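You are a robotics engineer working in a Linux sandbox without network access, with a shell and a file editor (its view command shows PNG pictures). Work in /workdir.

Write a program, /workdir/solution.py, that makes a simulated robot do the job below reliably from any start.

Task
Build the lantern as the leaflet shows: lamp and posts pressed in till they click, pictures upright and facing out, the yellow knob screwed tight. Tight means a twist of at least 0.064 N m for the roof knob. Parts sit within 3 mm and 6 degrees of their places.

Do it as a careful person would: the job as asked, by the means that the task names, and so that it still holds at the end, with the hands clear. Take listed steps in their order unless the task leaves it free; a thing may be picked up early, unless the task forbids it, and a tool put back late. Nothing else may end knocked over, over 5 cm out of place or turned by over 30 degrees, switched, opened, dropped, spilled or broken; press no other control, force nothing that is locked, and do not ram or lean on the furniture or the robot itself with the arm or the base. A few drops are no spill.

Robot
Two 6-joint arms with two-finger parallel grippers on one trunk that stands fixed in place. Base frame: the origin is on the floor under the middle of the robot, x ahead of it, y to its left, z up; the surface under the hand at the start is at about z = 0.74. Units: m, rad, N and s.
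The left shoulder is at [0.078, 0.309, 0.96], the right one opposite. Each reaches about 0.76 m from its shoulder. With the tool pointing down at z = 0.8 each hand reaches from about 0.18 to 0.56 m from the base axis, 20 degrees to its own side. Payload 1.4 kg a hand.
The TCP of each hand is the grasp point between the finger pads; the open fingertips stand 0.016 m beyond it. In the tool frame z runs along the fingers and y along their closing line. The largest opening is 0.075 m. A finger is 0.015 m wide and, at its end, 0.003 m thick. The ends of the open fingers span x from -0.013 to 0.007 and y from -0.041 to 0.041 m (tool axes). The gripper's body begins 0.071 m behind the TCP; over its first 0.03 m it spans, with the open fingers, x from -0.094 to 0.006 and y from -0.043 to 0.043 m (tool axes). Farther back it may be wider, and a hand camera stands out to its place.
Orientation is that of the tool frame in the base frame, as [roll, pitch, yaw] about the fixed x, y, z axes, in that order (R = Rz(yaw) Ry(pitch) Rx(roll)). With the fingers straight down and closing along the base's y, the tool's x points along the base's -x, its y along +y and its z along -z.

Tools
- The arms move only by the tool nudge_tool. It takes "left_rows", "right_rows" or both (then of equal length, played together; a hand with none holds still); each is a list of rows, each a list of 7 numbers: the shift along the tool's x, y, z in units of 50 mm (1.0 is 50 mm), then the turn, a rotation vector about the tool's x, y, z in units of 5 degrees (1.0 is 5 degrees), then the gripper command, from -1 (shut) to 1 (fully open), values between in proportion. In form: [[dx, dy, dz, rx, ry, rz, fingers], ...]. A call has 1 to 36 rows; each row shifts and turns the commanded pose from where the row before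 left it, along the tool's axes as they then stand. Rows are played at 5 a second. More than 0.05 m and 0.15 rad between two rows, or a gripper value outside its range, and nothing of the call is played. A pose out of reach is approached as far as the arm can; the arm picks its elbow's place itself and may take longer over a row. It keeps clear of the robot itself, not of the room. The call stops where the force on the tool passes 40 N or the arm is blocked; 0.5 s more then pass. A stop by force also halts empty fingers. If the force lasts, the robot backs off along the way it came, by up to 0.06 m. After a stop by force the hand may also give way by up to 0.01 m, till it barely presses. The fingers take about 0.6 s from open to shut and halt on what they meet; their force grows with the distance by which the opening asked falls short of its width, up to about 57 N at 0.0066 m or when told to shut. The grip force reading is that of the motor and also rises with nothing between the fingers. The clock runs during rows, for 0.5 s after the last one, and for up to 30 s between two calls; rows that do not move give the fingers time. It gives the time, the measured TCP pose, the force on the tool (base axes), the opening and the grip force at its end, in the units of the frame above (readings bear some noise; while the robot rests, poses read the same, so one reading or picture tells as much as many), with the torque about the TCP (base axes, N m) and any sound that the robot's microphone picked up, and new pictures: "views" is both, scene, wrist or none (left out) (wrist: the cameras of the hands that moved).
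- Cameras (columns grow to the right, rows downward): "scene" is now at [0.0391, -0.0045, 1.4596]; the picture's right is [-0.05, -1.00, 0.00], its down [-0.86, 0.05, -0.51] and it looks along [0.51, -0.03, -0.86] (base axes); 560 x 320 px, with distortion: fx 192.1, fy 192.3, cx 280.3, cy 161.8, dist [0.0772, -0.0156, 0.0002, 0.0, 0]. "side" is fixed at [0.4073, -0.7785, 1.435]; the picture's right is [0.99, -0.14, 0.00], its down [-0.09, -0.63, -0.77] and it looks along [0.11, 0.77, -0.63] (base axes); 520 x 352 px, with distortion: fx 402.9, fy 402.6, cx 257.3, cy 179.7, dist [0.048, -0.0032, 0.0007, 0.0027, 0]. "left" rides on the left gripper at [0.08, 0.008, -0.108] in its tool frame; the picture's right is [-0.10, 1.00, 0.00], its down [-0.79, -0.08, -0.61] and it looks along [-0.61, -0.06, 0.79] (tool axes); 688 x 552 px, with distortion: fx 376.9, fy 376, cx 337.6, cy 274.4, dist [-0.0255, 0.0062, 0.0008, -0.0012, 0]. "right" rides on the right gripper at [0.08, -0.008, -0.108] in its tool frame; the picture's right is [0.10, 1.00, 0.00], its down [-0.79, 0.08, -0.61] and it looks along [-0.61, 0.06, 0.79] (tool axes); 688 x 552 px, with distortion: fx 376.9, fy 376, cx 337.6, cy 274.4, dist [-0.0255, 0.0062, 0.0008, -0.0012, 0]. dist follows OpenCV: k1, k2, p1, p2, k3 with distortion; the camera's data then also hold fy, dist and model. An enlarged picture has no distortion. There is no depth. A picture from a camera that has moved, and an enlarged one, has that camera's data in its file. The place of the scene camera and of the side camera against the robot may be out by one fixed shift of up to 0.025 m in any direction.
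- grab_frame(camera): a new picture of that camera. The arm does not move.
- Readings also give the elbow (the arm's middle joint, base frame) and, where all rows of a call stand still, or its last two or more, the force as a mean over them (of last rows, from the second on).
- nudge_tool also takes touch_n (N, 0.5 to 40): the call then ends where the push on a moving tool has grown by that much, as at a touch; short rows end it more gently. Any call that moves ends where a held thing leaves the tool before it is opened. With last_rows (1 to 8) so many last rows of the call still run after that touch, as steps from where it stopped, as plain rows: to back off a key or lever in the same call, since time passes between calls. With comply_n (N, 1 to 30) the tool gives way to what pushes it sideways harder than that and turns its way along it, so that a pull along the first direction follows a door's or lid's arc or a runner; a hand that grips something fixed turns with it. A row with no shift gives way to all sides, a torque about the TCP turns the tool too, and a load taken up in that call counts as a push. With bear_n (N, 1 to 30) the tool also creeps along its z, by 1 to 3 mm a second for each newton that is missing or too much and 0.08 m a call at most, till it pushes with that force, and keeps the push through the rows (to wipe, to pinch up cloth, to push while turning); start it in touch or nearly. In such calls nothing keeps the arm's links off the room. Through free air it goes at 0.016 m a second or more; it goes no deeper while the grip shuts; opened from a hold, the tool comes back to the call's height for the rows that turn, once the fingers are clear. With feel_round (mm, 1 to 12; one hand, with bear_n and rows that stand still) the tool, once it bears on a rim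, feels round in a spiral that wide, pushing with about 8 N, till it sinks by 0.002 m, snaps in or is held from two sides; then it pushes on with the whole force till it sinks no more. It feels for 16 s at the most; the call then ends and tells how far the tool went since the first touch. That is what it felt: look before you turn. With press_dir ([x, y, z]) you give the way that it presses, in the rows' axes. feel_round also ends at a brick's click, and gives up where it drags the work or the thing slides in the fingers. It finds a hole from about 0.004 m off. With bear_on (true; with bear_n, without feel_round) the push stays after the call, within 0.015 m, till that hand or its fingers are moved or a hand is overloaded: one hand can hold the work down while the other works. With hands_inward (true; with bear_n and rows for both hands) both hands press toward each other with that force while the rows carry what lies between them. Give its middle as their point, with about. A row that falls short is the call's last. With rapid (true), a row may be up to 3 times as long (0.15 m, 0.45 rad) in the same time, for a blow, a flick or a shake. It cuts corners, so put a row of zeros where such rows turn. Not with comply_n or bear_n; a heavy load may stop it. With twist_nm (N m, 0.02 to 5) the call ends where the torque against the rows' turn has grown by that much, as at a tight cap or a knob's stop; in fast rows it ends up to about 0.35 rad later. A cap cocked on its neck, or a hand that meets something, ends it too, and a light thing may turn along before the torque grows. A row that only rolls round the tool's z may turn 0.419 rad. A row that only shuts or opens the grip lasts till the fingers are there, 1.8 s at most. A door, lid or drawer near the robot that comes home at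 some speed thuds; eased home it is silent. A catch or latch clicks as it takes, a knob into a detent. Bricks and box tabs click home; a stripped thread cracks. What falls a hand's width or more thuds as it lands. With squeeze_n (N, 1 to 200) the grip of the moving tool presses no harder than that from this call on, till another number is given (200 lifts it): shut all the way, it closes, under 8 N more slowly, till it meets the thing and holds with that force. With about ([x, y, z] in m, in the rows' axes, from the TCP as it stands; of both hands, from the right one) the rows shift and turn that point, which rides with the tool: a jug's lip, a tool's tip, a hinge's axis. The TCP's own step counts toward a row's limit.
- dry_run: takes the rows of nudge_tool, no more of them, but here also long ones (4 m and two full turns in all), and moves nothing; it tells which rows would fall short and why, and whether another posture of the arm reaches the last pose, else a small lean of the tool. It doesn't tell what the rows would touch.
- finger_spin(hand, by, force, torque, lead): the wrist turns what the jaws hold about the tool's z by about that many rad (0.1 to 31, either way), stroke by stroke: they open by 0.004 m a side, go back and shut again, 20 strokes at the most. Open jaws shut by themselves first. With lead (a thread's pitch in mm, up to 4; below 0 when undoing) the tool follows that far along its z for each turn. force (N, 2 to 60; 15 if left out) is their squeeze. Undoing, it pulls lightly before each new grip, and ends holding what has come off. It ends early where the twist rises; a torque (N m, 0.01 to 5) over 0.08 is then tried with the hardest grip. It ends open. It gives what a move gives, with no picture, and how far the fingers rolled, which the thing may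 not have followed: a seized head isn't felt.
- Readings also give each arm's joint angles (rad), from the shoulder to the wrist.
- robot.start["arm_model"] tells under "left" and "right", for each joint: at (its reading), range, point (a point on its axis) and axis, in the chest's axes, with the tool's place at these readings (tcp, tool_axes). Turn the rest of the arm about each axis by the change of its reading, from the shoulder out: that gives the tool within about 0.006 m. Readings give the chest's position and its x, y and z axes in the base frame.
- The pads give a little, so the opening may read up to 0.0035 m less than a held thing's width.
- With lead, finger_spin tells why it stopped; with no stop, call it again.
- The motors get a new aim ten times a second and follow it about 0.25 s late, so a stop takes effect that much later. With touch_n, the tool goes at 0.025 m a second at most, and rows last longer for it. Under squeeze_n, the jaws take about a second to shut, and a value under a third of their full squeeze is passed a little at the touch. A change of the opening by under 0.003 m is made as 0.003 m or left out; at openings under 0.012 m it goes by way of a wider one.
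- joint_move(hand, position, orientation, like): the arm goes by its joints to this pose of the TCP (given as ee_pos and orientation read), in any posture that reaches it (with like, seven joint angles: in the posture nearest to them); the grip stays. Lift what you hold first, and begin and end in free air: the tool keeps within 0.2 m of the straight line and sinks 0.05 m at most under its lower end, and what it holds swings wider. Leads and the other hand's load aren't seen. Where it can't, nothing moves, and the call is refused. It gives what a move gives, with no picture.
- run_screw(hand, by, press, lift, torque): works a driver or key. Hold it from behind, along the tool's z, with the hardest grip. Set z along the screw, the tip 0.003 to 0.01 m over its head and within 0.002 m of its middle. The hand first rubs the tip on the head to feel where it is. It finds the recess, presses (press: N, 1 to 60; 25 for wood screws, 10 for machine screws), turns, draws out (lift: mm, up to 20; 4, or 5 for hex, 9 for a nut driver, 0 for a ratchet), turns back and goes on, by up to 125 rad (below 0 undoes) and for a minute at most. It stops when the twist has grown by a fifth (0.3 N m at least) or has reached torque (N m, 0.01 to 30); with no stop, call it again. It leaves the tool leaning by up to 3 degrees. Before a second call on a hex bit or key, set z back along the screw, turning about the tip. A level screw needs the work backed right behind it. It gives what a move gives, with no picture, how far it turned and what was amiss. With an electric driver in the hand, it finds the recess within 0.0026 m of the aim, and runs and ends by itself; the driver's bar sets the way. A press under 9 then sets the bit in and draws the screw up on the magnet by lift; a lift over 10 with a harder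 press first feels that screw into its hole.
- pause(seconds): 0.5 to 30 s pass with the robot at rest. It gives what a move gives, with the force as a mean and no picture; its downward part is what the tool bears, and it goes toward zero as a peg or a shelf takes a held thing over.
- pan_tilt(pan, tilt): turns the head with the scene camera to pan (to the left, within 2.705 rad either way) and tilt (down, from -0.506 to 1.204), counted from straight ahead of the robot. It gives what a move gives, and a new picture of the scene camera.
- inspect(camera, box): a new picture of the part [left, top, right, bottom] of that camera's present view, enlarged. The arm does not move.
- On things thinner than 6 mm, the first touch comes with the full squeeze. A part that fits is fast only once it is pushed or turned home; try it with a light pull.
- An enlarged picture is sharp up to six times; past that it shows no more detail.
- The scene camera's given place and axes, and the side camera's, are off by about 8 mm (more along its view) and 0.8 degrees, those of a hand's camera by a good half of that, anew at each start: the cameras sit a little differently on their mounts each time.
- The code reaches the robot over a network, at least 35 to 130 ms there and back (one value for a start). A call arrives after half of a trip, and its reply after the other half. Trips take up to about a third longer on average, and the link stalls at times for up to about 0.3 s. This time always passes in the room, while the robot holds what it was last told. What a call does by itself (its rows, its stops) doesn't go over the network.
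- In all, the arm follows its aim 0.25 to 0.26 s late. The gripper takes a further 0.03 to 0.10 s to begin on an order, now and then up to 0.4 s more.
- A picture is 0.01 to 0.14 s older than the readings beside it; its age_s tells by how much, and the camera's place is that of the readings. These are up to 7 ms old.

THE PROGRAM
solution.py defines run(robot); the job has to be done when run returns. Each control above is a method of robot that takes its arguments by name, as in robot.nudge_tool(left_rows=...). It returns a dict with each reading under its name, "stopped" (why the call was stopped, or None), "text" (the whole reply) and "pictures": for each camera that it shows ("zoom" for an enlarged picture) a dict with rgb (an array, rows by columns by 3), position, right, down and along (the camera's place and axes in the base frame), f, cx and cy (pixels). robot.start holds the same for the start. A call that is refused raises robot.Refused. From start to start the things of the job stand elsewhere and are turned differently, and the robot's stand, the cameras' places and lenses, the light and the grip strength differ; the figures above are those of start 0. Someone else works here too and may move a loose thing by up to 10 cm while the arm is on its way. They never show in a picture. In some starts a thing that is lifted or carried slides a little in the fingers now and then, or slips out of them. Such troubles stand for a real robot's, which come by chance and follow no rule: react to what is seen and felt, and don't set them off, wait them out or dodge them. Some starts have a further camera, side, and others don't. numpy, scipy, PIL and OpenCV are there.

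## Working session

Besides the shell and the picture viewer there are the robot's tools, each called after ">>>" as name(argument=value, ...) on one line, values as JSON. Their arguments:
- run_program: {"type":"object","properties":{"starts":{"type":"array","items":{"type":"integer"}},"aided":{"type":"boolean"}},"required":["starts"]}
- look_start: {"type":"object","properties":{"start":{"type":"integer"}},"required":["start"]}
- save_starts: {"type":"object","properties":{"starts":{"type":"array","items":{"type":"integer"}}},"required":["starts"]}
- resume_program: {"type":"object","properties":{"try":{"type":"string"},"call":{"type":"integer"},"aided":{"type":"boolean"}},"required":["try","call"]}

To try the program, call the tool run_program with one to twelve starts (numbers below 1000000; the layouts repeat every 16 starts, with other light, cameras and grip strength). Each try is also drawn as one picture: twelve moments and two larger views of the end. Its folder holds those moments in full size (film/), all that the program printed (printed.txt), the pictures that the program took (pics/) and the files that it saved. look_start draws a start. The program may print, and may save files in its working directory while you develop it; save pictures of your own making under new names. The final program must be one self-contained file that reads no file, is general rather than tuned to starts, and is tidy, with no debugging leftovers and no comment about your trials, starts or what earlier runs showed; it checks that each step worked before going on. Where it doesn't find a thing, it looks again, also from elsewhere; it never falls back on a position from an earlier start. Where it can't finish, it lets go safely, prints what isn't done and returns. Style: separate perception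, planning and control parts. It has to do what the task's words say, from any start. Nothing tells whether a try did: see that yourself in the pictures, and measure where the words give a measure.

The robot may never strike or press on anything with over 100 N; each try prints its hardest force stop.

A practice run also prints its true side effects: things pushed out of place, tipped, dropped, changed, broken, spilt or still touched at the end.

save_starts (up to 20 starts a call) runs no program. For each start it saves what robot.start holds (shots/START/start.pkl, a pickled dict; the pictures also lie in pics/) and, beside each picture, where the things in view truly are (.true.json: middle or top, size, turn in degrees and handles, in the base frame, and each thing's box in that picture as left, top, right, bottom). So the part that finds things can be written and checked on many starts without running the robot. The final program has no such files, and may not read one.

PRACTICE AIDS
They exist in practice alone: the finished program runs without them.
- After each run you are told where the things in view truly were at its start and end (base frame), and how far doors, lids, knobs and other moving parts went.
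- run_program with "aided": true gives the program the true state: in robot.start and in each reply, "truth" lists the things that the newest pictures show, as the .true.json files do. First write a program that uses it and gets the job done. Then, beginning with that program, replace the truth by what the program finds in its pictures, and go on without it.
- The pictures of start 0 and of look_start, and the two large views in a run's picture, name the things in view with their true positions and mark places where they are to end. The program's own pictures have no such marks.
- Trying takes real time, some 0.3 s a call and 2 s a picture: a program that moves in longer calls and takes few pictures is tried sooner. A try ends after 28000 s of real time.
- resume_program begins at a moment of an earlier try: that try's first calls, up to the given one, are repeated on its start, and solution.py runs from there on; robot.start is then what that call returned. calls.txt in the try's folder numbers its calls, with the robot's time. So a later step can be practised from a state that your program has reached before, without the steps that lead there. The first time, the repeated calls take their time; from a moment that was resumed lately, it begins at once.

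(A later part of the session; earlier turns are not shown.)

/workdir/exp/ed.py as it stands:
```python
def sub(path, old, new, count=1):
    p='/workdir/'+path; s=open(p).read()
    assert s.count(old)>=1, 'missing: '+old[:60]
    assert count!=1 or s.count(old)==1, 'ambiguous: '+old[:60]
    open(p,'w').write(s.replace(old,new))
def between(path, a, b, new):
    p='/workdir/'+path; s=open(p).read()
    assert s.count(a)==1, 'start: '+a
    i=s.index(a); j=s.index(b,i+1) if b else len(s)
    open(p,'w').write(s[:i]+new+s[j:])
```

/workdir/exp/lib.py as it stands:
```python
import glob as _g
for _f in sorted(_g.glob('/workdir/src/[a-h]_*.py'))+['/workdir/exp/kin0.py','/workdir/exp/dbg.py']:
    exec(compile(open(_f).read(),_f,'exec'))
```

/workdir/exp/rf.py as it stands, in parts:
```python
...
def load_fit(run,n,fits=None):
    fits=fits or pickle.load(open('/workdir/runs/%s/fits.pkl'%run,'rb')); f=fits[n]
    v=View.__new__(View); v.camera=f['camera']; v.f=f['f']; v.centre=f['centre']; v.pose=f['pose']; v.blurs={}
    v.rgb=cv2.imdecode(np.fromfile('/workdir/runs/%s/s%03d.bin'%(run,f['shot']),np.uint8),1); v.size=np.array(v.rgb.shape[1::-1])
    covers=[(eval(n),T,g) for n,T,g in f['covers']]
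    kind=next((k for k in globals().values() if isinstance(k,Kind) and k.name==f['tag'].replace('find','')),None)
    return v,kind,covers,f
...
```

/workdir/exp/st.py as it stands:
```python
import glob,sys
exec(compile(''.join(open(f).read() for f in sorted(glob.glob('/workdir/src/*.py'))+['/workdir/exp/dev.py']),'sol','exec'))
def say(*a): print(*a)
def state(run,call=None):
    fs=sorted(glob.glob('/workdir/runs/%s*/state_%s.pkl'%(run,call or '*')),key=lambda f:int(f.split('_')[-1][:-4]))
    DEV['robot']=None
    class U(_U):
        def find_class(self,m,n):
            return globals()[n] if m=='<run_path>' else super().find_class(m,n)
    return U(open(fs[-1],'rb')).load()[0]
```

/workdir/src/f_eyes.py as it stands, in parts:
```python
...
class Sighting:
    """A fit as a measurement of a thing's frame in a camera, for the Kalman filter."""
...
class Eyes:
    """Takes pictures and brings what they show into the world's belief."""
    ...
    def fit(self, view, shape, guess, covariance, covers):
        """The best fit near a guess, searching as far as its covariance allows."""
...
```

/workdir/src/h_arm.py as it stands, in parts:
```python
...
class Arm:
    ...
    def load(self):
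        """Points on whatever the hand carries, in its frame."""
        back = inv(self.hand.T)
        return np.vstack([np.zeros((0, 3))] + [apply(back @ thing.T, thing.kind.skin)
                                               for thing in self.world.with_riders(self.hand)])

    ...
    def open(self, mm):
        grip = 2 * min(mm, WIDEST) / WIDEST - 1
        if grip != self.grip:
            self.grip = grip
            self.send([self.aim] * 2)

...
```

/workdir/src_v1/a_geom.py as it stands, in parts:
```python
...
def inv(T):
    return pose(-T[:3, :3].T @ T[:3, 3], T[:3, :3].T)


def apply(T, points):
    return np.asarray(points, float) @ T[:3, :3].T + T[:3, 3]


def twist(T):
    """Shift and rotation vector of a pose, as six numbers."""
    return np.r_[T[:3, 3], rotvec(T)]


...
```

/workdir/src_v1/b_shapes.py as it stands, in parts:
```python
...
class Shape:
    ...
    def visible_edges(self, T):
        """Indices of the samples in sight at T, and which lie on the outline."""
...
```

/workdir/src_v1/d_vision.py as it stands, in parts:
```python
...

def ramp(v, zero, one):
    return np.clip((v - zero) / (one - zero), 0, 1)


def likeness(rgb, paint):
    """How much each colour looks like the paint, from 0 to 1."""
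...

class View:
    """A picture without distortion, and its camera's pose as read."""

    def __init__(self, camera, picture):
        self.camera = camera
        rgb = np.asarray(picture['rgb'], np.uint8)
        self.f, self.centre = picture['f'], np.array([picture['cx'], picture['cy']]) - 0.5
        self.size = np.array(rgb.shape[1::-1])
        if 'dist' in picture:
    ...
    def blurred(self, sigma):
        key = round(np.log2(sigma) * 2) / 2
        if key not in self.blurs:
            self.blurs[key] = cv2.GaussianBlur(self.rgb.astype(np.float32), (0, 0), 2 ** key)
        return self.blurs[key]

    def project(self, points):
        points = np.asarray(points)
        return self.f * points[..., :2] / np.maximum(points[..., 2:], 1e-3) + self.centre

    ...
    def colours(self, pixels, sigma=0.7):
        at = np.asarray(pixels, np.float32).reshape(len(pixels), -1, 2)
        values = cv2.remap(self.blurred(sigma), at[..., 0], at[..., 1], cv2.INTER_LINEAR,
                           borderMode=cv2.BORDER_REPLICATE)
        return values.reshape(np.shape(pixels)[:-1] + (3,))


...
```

View /workdir/pics/m.png

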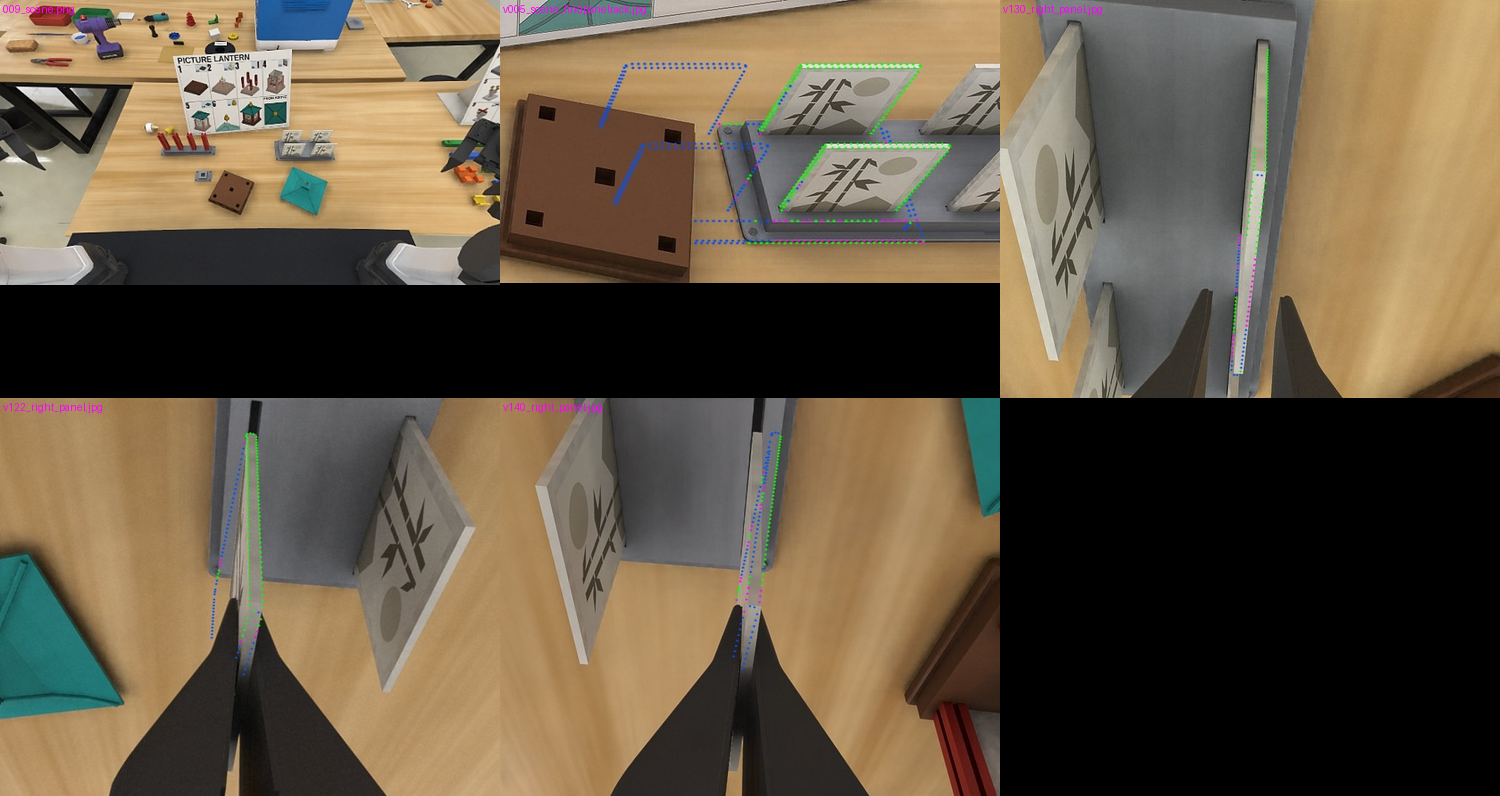

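```bash
cd /workdir; ls shots | wc -l; ls shots | tr '\n' ' '; cat exp/rf.py; cat runs/037_start9/pics/009_scene.json | head -c 400; ls runs/037_start9/pics | sed -n 9,16p; python - <<'E'
exec(open('exp/st.py').read())
import json
from PIL import Image
def pic(f):
    d=json.load(open(f[:-3]+'json')); d['rgb']=np.array(Image.open(f).convert('RGB')); return d
np.set_printoptions(precision=2)
for r in sorted(glob.glob('runs/03[67]_*')):
    f=sorted(glob.glob(r+'/pics/*scene.png'))[1]; v=View('scene',pic(f))
    def col(x,y,z=.74):
        P=np.array([(a,b,z) for a in np.arange(*x,.01) for b in np.arange(*y,.01)]); return v.colours(v.project(apply(inv(v.pose),P)))+1.5
    c=col((.26,.65),(-.6,.38)); c=c[(c[:,0]>110)&(c[:,2]/c[:,0]<.8)]; fl=col((.5,.7),(.56,.6))
    print(r[9:],'wood',np.median(c,0).round(),'b/r',np.percentile(c[:,2]/c[:,0],[2,50,90,97]),'g/r',np.percentile(c[:,1]/c[:,0],[2,50,97]),'floor',np.median(fl,0).round())
E
```

```text
16
0 1 10 11 12 13 14 15 2 3 4 5 6 7 8 9 # offline re-fitting of saved fits
exec(open('/workdir/exp/lib.py').read())
def load_fit(run,n,fits=None):
    fits=fits or pickle.load(open('/workdir/runs/%s/fits.pkl'%run,'rb')); f=fits[n]
    v=View.__new__(View); v.camera=f['camera']; v.f=f['f']; v.centre=f['centre']; v.pose=f['pose']; v.blurs={}
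    v.rgb=cv2.imdecode(np.fromfile('/workdir/runs/%s/s%03d.bin'%(run,f['shot']),np.uint8),1); v.size=np.array(v.rgb.shape[1::-1])
    covers=[(eval(n),T,g) for n,T,g in f['covers']]
    kind=next((k for k in globals().values() if isinstance(k,Kind) and k.name==f['tag'].replace('find','')),None)
    return v,kind,covers,f
def refit(run,ns=None,show=False,cols=3,w=460):
    fits=pickle.load(open('/workdir/runs/%s/fits.pkl'%run,'rb')); ims=[]
    for n in ns or fits:
        if 'guess' not in fits[n] or fits[n]['tag']=='fingers': continue
        v,k,cv,f=load_fit(run,n,fits)
        fit=Eyes.fit(None,v,k.shape,f['guess'],f['cov'],cv)
        R=(v.pose@fit.pose)[:3,:3]; d=twist(inv(f['result'])@fit.pose)
        print(n,v.camera,k.name,'%.2f/%d'%(fit.share,fit.count),R@d[:3]/MM,R@d[3:]/DEG)
        ims.append(draw(v,[(fit.match,fit.pose)]))
    if show: sheet(ims,cols,w)
{"position": [0.0428, 0.0, 1.4629], "right": [0.0008, -1.0, 0.0], "down": [-0.8418, -0.0007, -0.5398], "along": [0.5398, 0.0004, -0.8418], "f": 237.3, "cx": 280.3, "cy": 161.8, "fy": 237.6, "dist": [0.0772, -0.0156, 0.0002, 0.0, 0], "model": "radial", "age_s": 0.029}009_scene.json
009_scene.png
010_zoom.json
010_zoom.png
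011_zoom.json
011_zoom.png
012_zoom.json
012_zoom.pngTraceback (most recent call last):
  File "<stdin>", line 8, in <module>
  File "sol", line 2271, in <lambda>
  File "sol", line 2276, in _
NameError: name 'KEEP' is not defined
```

```bash
cd /workdir; cat >> exp/st.py <<'E'
KEEP=False
import json
from PIL import Image
def pic(f):
    d=json.load(open(f[:-3]+'json')); d['rgb']=np.array(Image.open(f).convert('RGB')); return d
E
python - <<'E'
exec(open('exp/st.py').read())
np.set_printoptions(precision=2); ims=[]
for r in sorted(glob.glob('runs/03[67]_*')):
    f=sorted(glob.glob(r+'/pics/*scene.png'))[1]; v=View('scene',pic(f))
    def col(x,y,z=.74):
        P=np.array([(a,b,z) for a in np.arange(*x,.01) for b in np.arange(*y,.01)]); return v.colours(v.project(apply(inv(v.pose),P)))+1.5
    c=col((.26,.65),(-.6,.38)); c=c[(c[:,0]>110)&(c[:,2]/c[:,0]<.8)]; fl=col((.5,.7),(.66,.7))
    print(r[14:],v.f,'wood',np.median(c,0).round(),'b/r',np.percentile(c[:,2]/c[:,0],[2,50,90,97]),'g/r',np.percentile(c[:,1]/c[:,0],[2,50,97]),'floor',np.median(fl,0).round())
    im=v.rgb.copy(); m=likeness(v.blurred(.7),'wood')>.4; im[m,1]=255; ims.append(cv2.resize(im,(392,224),interpolation=cv2.INTER_AREA))
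Image.fromarray(np.vstack([np.hstack(ims[i:i+4]) for i in range(0,16,4)])).save('pics/m.png')
E
```

```text
1 252.3 wood [178. 143.  95.] b/r [0.45 0.53 0.57 0.68] g/r [0.72 0.8  0.86] floor [83. 78. 65.]
2 246.0 wood [184. 152. 107.] b/r [0.46 0.59 0.63 0.69] g/r [0.7  0.83 0.87] floor [43. 42. 38.]
3 211.4 wood [216. 164. 105.] b/r [0.35 0.49 0.61 0.76] g/r [0.61 0.76 0.89] floor [69. 61. 48.]
4 191.2 wood [194. 158. 106.] b/r [0.4  0.55 0.6  0.71] g/r [0.61 0.81 0.88] floor [106. 100.  85.]
10 252.3 wood [181. 151.  97.] b/r [0.41 0.53 0.57 0.63] g/r [0.71 0.83 0.87] floor [112. 110.  87.]
11 205.6 wood [169. 138.  91.] b/r [0.46 0.54 0.59 0.71] g/r [0.73 0.82 0.9 ] floor [31. 30. 26.]
12 262.0 wood [191. 154. 105.] b/r [0.47 0.56 0.6  0.7 ] g/r [0.71 0.81 0.88] floor [34. 33. 30.]
13 221.3 wood [196. 157. 104.] b/r [0.39 0.53 0.58 0.72] g/r [0.62 0.8  0.87] floor [57. 53. 44.]
14 194.8 wood [171. 145. 100.] b/r [0.51 0.59 0.63 0.69] g/r [0.8  0.85 0.89] floor [70. 69. 60.]
17 229.8 wood [184. 147.  95.] b/r [0.43 0.52 0.56 0.72] g/r [0.68 0.8  0.88] floor [90. 83. 66.]
19 218.8 wood [195. 159. 107.] b/r [0.4  0.55 0.59 0.69] g/r [0.65 0.81 0.87] floor [43. 40. 34.]
5 198.2 wood [188. 151. 100.] b/r [0.37 0.53 0.58 0.68] g/r [0.6  0.8  0.86] floor [42. 39. 35.]
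6 200.9 wood [204. 163. 110.] b/r [0.37 0.54 0.58 0.65] g/r [0.58 0.8  0.85] floor [119. 111.  94.]
7 262.0 wood [201. 168. 117.] b/r [0.41 0.58 0.62 0.65] g/r [0.68 0.84 0.87] floor [85. 82. 72.]
8 219.9 wood [181. 146.  97.] b/r [0.43 0.54 0.59 0.68] g/r [0.71 0.81 0.87] floor [97. 92. 75.]
9 237.3 wood [206. 168. 114.] b/r [0.35 0.56 0.6  0.67] g/r [0.55 0.82 0.86] floor [59. 56. 48.]
```

View /workdir/pics/m.png

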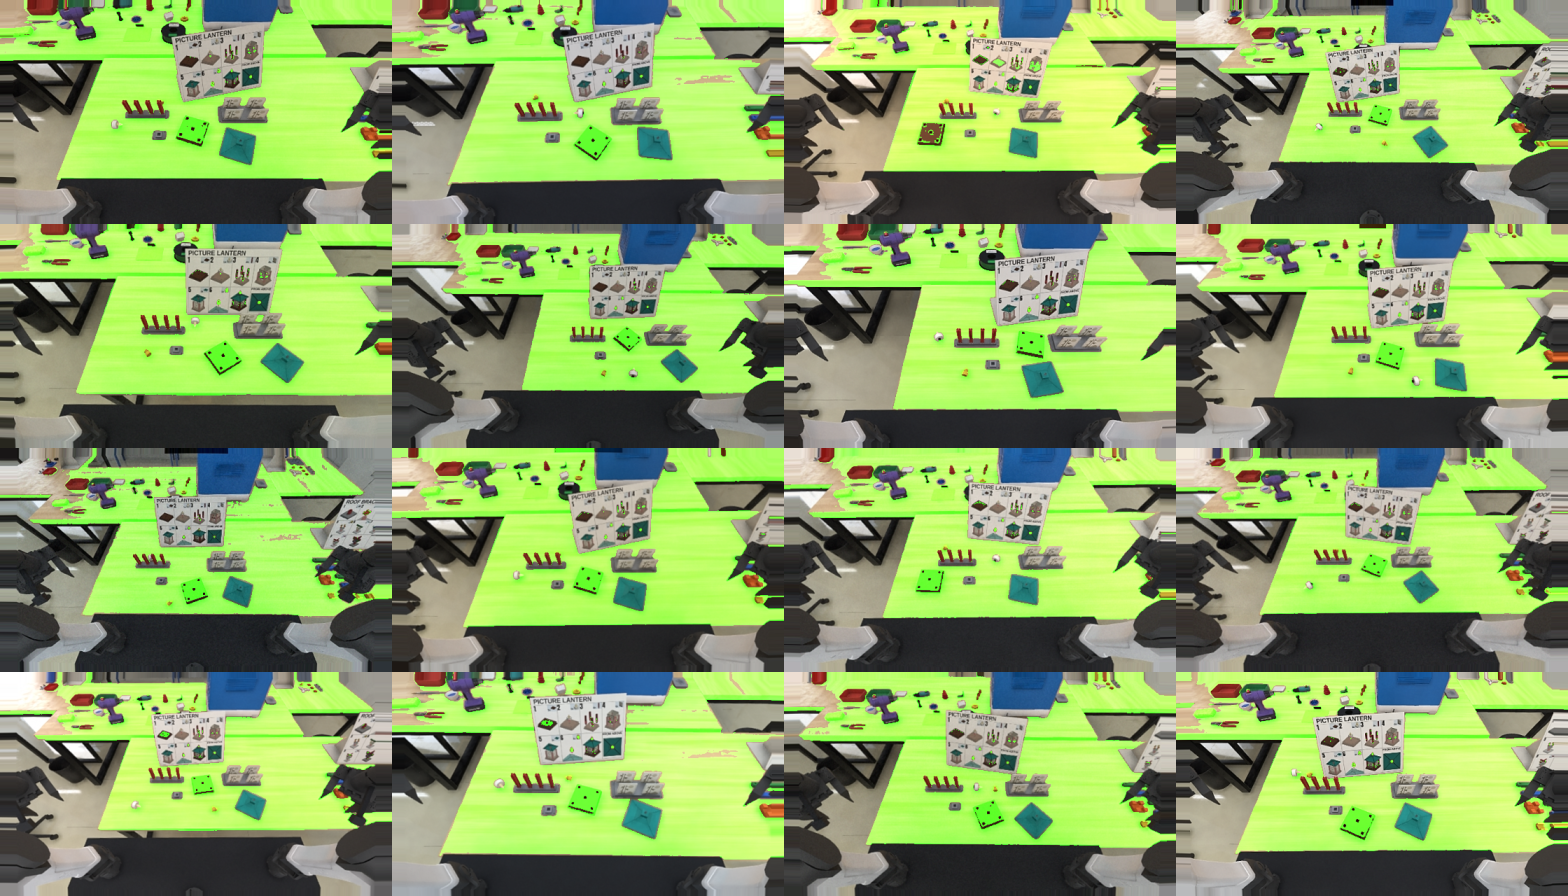

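```bash
cd /workdir; cat exp/lib.py | head -20; cat > exp/bench.py <<'E'
# usage: bench.py 'glob' kind1,kind2 [wb]
exec(open('/workdir/exp/rf.py').read())
import glob,sys,os,collections
from multiprocessing import Pool
def gains(run,fits):
    G={}
    for n,f in fits.items():
        if f['camera'] not in G and f['tag']!='fingers' and f['tag']!='findleaflet':
            G[f['camera']]=white_balance(load_fit(run,n,fits)[0].rgb)
    return G
def loadwb(run,n,fits,G):
    v,k,cv,f=load_fit(run,n,fits)
    if G: v.rgb=np.clip(v.rgb*G[v.camera],0,255).astype(np.uint8)
    return v,k,cv,f
def one(run):
    fits=pickle.load(open('/workdir/runs/%s/fits.pkl'%run,'rb')); out=[]
    G=gains(run,fits) if len(sys.argv)>3 else None
    for n,f in fits.items():
        if 'guess' not in f or f['tag'] not in sys.argv[2].split(',') or (run in('037_start6','037_start8') and n>70): continue
        v,k,cv,f=loadwb(run,n,fits,G); fit=Eyes.fit(None,v,k.shape,f['guess'],f['cov'],cv)
        vis=fit.match.outline.sum()/k.shape.visible_edges(f['guess'])[1].sum()
        d=twist(inv(f['guess'])@fit.pose); S=Sighting(fit,k.shape) if fit.count>5 else None
        if S is not None:
            r=S.rest-S.rows@twist(inv(fit.pose)@f['guess']); su=r@np.linalg.solve(S.rows@f['cov']@S.rows.T+S.noise,r)
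        else: su=0
        out.append((run,n,k.name,v.camera,fit.share,fit.count,vis,su))
    return out
if __name__=='__main__':
    R=sum(Pool(2).map(one,[os.path.basename(r) for r in sorted(glob.glob('/workdir/runs/'+sys.argv[1]))]),[])
    pickle.dump(R,open('/workdir/exp/bench.pkl','wb'))
    for k in sys.argv[2].split(','):
        r=[x for x in R if x[2]==k and x[6]>.3]; s=np.array([x[4] for x in r]); su=np.array([x[7] for x in r])
        print(k,len(s),'mean %.3f'%s.mean(),'<.55:',(s<.55).sum(),'<.7:',(s<.7).sum(),'su>20:',(su>20).sum(),'su>45:',(su>45).sum(),[x[0][2:3]+x[0][9:]+':%d'%x[1] for x in r if x[4]<.55][:14])
E
python - <<'E'
exec(open('/workdir/exp/ed.py').read())
P='src/d_vision.py'
sub(P,"class View:",'''def white_balance(rgb):
    """Gains that give the table's wood in a picture its usual colour."""
    wood = rgb[(rgb[..., 0] > 120) & (rgb[..., 2] < 0.7 * rgb[..., 0]) & (rgb[..., 1] > 0.68 * rgb[..., 0])]
    return WOOD / np.median(wood, axis=0)


class View:''')
sub(P,"def ramp(v","WOOD = np.array([190, 153, 100])\n\n\ndef ramp(v")
E
python - <<'E'
import sys; sys.argv=['x']; __name__='x'
exec(open('/workdir/exp/bench.py').read())
np.set_printoptions(precision=2)
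for r in sorted(glob.glob('/workdir/runs/03[67]_*')):
    r=os.path.basename(r); G=gains(r,pickle.load(open('/workdir/runs/%s/fits.pkl'%r,'rb'))); print(r[9:],*[(WOOD/g)[0].round().astype(str)+str((WOOD/g)[1:]/(WOOD/g)[0]) for g in G.values()])
E
time python exp/bench.py '03[67]_*' panel,lamp,knob
```

```text
import glob as _g
for _f in sorted(_g.glob('/workdir/src/[a-h]_*.py'))+['/workdir/exp/kin0.py','/workdir/exp/dbg.py']:
    exec(compile(open(_f).read(),_f,'exec'))
1 161.0[0.8 0.5] 184.0[0.85 0.58] 193.0[0.82 0.55]
2 169.0[0.82 0.56] 189.0[0.79 0.52] 193.0[0.83 0.54]
3 196.0[0.76 0.47] 185.0[0.76 0.48] 206.0[0.82 0.54]
4 172.0[0.81 0.53] 184.0[0.84 0.58] 168.0[0.77 0.49]
10 164.0[0.82 0.51] 198.0[0.84 0.58] 199.0[0.83 0.58]
11 149.0[0.81 0.53] 185.0[0.79 0.54] 193.0[0.8  0.52]
12 173.0[0.81 0.54] 206.0[0.8  0.54] 162.0[0.81 0.54]
13 175.0[0.79 0.51] 179.0[0.82 0.55] 182.0[0.8  0.53]
14 148.0[0.84 0.56] 161.0[0.8  0.52] 191.0[0.8  0.53]
17 164.0[0.79 0.5 ] 188.0[0.81 0.53] 188.0[0.82 0.54]
19 174.0[0.81 0.53] 177.0[0.8  0.53] 177.0[0.8  0.54]
5 165.0[0.79 0.51] 173.0[0.8  0.54] 188.0[0.79 0.54]
6 183.0[0.8  0.52] 183.0[0.79 0.52] 192.0[0.78 0.49]
7 175.0[0.83 0.56] 179.0[0.77 0.48] 187.0[0.79 0.51]
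8 159.0[0.81 0.52] 166.0[0.79 0.51] 194.0[0.84 0.57]
9 173.0[0.81 0.53] 206.0[0.8  0.53] 191.0[0.82 0.52]
panel 253 mean 0.936 <.55: 8 <.7: 16 su>20: 7 su>45: 4 ['710:223', '717:130', '719:122', '719:123', '75:140', '75:141', '77:174', '77:175']
lamp 339 mean 0.924 <.55: 4 <.7: 23 su>20: 1 su>45: 0 ['714:39', '76:32', '76:34', '76:35']
knob 346 mean 0.859 <.55: 5 <.7: 28 su>20: 1 su>45: 1 ['711:298', '711:299', '711:342', '711:345', '711:348']
real	0m32.483s
user	1m0.233s
sys	0m0.916s
```

```bash
cd /workdir && wc -l src/*.py exp/dev.py && cat src/a_geom.py src/a_kin.py src/b_shapes.py
```

```text
    93 src/a_geom.py
    69 src/a_kin.py
   122 src/b_shapes.py
   146 src/c_parts.py
   217 src/d_vision.py
   242 src/e_world.py
   255 src/f_eyes.py
   429 src/g_plan.py
   243 src/h_arm.py
   434 src/i_task.py
   158 exp/dev.py
  2408 total
"""Builds the picture lantern: lamp, posts, panels, roof and knob, in the leaflet's order."""
from contextlib import suppress
from dataclasses import dataclass, replace
from functools import lru_cache, partial
from itertools import product

import cv2
import numpy as np
from scipy.spatial import ConvexHull
from scipy.spatial.transform import Rotation

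EX, EY, EZ = np.eye(3)
DEG = np.pi / 180
MM = 1e-3


# ---------------------------------------------------------------- geometry

def unit(v):
    v = np.asarray(v, float)
    return v / np.maximum(np.linalg.norm(v, axis=-1, keepdims=True), 1e-12)


def norm(v):
    return float(np.linalg.norm(v))


def wrap(angle, period=2 * np.pi):
    return (angle + period / 2) % period - period / 2


def rot(vector):
    return cv2.Rodrigues(np.asarray(vector, float))[0]


def rotvec(R):
    return Rotation.from_matrix(R[:3, :3]).as_rotvec()


def pose(p=(0, 0, 0), R=None):
    T = np.eye(4)
    T[:3, 3] = p
    if R is not None:
        T[:3, :3] = R[:3, :3]
    return T


def turn(vector):
    return pose(R=rot(vector))


def inv(T):
    return pose(-T[:3, :3].T @ T[:3, 3], T[:3, :3].T)


def apply(T, points):
    return np.asarray(points, float) @ T[:3, :3].T + T[:3, 3]


def twist(T):
    """Shift and rotation vector of a pose, as six numbers."""
    return np.r_[T[:3, 3], rotvec(T)]


def untwist(x):
    return pose(x[:3], rot(x[3:]))


def raised(T, height):
    return pose(EZ * height) @ T


def adjoint(T):
    A = np.kron(np.eye(2), T[:3, :3])
    A[:3, 3:] = cross(T[:3, 3], T[:3, :3])
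    return A


def spread(mm, degrees):
    """Standard deviations of a twist; each argument is one number or one for each axis."""
    return np.r_[np.ones(3) * mm * MM, np.ones(3) * degrees * DEG]


def blend(A, B, s):
    return A @ untwist(s * twist(inv(A) @ B))


def yaw_of(T):
    return float(np.arctan2(T[1, 0], T[0, 0]))


def tilt_of(T):
    return float(np.arccos(np.clip(T[2, 2], -1, 1)))


def cross(a, b):
    return np.array([a[1] * b[2] - a[2] * b[1], a[2] * b[0] - a[0] * b[2], a[0] * b[1] - a[1] * b[0]])


def angle_about(axis, a, b):
    """The turn about the axis that takes direction a to direction b."""
    return float(np.arctan2(axis @ cross(a, b), a @ b - (a @ axis) * (b @ axis)))


class Chain:
    """Kinematics of one arm: a turning foot, three parallel hinges and a two-joint wrist."""

    def __init__(self, model, chest):
        live = [k for k, (low, high) in enumerate(model['range']) if high > low]
        self.at, self.range = np.array(model['at'])[live], np.array(model['range'])[live]
        self.point = apply(chest, np.array(model['point'])[live])
        self.axis = unit(np.array(model['axis'])[live]) @ chest[:3, :3].T
        self.tool = chest @ pose(model['tcp'], Rotation.from_matrix(np.array(model['tool_axes']).T).as_matrix())
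        self.wrist = self.point[5] + self.axis[5] * ((self.point[4] - self.point[5]) @ self.axis[5])
        self.wrist_in_tool = apply(inv(self.tool), self.wrist)
        self.roll_in_tool = self.tool[:3, :3].T @ self.axis[5]
        self.upper, self.fore = self.point[2] - self.point[1], self.point[3] - self.point[2]
        self.foot = self.point[0]

    def links(self, q):
        """Tool pose, joint points and joint axes at these angles."""
        R, p, points, axes = np.eye(3), np.zeros(3), [], []
        for point, axis, angle in zip(self.point, self.axis, q - self.at):
            points.append(R @ point + p)
            axes.append(R @ axis)
            R = R @ rot(axis * angle)
            p = points[-1] - R @ point
        return pose(p, R) @ self.tool, np.array(points), np.array(axes)

    def forward(self, q):
        return self.links(q)[0]

    def jacobian(self, q, point=None):
        T, points, axes = self.links(q)
        lever = (T[:3, 3] if point is None else point) - points
        return np.vstack([cross(axes.T, lever.T), axes.T])

    def inverse(self, T):
        """Joint angles with the elbow up, or None beyond the arm's length."""
        wrist, roll = apply(T, self.wrist_in_tool), T[:3, :3] @ self.roll_in_tool
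        swing = angle_about(self.axis[0], self.wrist - self.foot, wrist - self.foot)
        R = rot(self.axis[0] * swing)
        hinge = R @ self.axis[1]
        bend = unit(cross(hinge, roll)) * np.sign(cross(self.axis[1], self.axis[5]) @ self.axis[4])
        pitch = angle_about(hinge, R @ self.axis[4], bend)
        hand = rot(hinge * pitch) @ R
        span = wrist - hand @ (self.wrist - self.point[3]) - self.foot - R @ (self.point[1] - self.foot)
        a, b, c = norm(self.upper), norm(self.fore), norm(span)
        if not abs(a - b) < c < a + b:
            return None
        upper = rot(-hinge * np.arccos((a * a + c * c - b * b) / (2 * a * c))) @ span * a / c
        lift = angle_about(hinge, R @ self.upper, upper)
        fore = angle_about(hinge, R @ self.fore, span - upper)
        side = angle_about(bend, hand @ self.axis[5], roll)
        spin = angle_about(roll, rot(bend * side) @ hand @ self.tool[:3, 0], T[:3, 0])
        middle = self.range.mean(1)
        return middle + wrap(self.at + [swing, lift, fore - lift, pitch - fore, side, spin] - middle)

    def room(self, q):
        """Least angle by which a joint is short of its end, or the elbow of being stretched."""
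        crook = q[2] - self.at[2] + angle_about(self.axis[1], self.upper, self.fore)
        return float(min((q - self.range[:, 0]).min(), (self.range[:, 1] - q).min(), 0.6 * (crook - 0.25)))


# ---------------------------------------------------------------- shapes

def block(x, y, z):
    """Corners of a box in mm; a single number is a width about zero."""
    spans = [(-v / 2, v / 2) if np.isscalar(v) else v for v in (x, y, z)]
    return [(a, b, c) for a in spans[0] for b in spans[1] for c in spans[2]]


def rounded(corners, radius):
    """Points of a box with rounded edges."""
    signs = np.sign(corners - np.mean(corners, axis=0))
    return np.vstack([corners + signs * radius * (unit(way) - 1) for way in product((0, 1), repeat=3) if any(way)])


def lathe(profile, sides=48):
    """Points of a turned body in mm, from (radius, height) pairs."""
    angles = np.arange(sides) * 2 * np.pi / sides
    return [(r * np.cos(a), r * np.sin(a), z) for r, z in profile for a in angles]


class Solid:
    """A convex body of one paint, with its faces and edges."""

    def __init__(self, corners_mm, paint=None):
        self.corners = np.array(corners_mm, float) * MM
        self.paint = paint
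        hull = ConvexHull(self.corners)
        self.planes = np.unique(hull.equations.round(7), axis=0)
        self.triangles = self.corners[hull.simplices]
        self.middle = self.corners.mean(0)
        self.radius = np.linalg.norm(self.corners - self.middle, axis=1).max()
        self.edges = []
        normals = hull.equations[:, :3]
        for i, others in enumerate(hull.neighbors):
            for k, j in enumerate(others):
                if i < j and normals[i] @ normals[j] < 1 - 1e-7:
                    a, b = self.corners[np.delete(hull.simplices[i], k)]
                    self.edges.append((a, b, normals[i], normals[j]))

    def distance(self, points):
        """Signed distance to the nearest face's plane: below zero inside."""
        return (points @ self.planes[:, :3].T + self.planes[:, 3]).max(-1)

    def hides(self, eye, points, grow):
        """Which of the points lie behind this body as seen from the eye."""
        a = self.planes[:, :3] @ eye + self.planes[:, 3] - grow
        b = points @ self.planes[:, :3].T + self.planes[:, 3] - grow
        t = a / np.where(abs(a - b) < 1e-12, 1e-12, a - b)
        enter = np.where(a > 0, np.where(b > 0, 2.0, t), 0.0).max(1)
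        leave = np.where((a <= 0) & (b > 0), t, 1.0).min(1)
        return enter < leave


class Shape:
    """Convex bodies and square holes, with sample points along their edges."""

    def __init__(self, solids, holes=(), spacing=2 * MM, roughness=0.15 * MM, crease=55 * DEG):
        self.solids, self.roughness = solids, roughness
        self.corners = np.vstack([s.corners for s in solids])
        self.middle = (self.corners.min(0) + self.corners.max(0)) / 2
        self.radius = np.linalg.norm(self.corners - self.middle, axis=1).max()
        edges = [e + (s.paint,) for s in solids if s.paint for e in s.edges]
        for x, y, z, width in holes:
            for n in (EX, EY, -EX, -EY):
                middle = (np.array([x, y, z]) - n * width / 2) * MM
                half = np.cross(EZ, n) * width / 2 * MM
                edges.append((middle - half, middle + half, EZ, n, 'hole'))
        samples, paints = [], []
        for a, b, n1, n2, paint in edges:
            length = norm(b - a)
            count = max(int(length / spacing), min(4, int(length / (1.3 * MM))), 1)
            if length < 2.6 * MM:
                count = 1
            for s in (np.arange(count) + 1) / (count + 1):
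                samples.append((a + s * (b - a), unit(b - a), n1, n2))
                paints.append(paint)
        samples = np.array(samples).reshape(-1, 4, 3)
        self.points, self.tangents, self.first, self.second = samples.transpose(1, 0, 2)
        self.paints = np.array(paints)
        self.sharp = (self.first * self.second).sum(1) < np.cos(crease)

    def skin(self, spacing):
        """Points spread over the surface, corners included."""
        points = [self.corners]
        for solid in self.solids:
            for triangle in solid.triangles:
                n = int(np.ptp(triangle, axis=0).max() / spacing) + 1
                points.append(np.array([(i, j, n - i - j) for i in range(n + 1) for j in range(n + 1 - i)])
                              @ triangle / n)
        points = np.vstack(points)
        first = np.unique((points / spacing).round(), axis=0, return_index=True)[1]
        return np.unique(np.vstack([self.corners, points[first]]), axis=0)

    def distance(self, points):
        return np.min([solid.distance(points) for solid in self.solids], axis=0)

    def hides(self, T, points, grow):
        """Which points (camera frame) this shape covers when it stands at T."""
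        back = inv(T)
        eye, local = back[:3, 3], apply(back, points)
        hidden = np.zeros(len(points), bool)
        rays = unit(local - eye)
        for solid in self.solids:
            miss = np.linalg.norm(np.cross(rays, solid.middle - eye), axis=1)
            near = ~hidden & (miss < solid.radius + 2 * abs(grow))
            if near.any():
                hidden[near] = solid.hides(eye, local[near], grow)
        return hidden

    def visible_edges(self, T):
        """Indices of the samples in sight at T, and which lie on the outline."""
        sight = unit(inv(T)[:3, 3] - self.points)
        a, b = (self.first * sight).sum(1), (self.second * sight).sum(1)
        hole = self.paints == 'hole'
        outline = np.where(hole, a > 0, a * b < 0)
        crease = self.sharp & (np.minimum(a, b) > 0.03)
        index = np.flatnonzero(outline | crease)
        lifted = self.points[index] + 0.05 * MM * unit(self.first + self.second)[index]
        index = index[~self.hides(T, apply(T, lifted), -0.02 * MM)]
        return index, outline[index]
```

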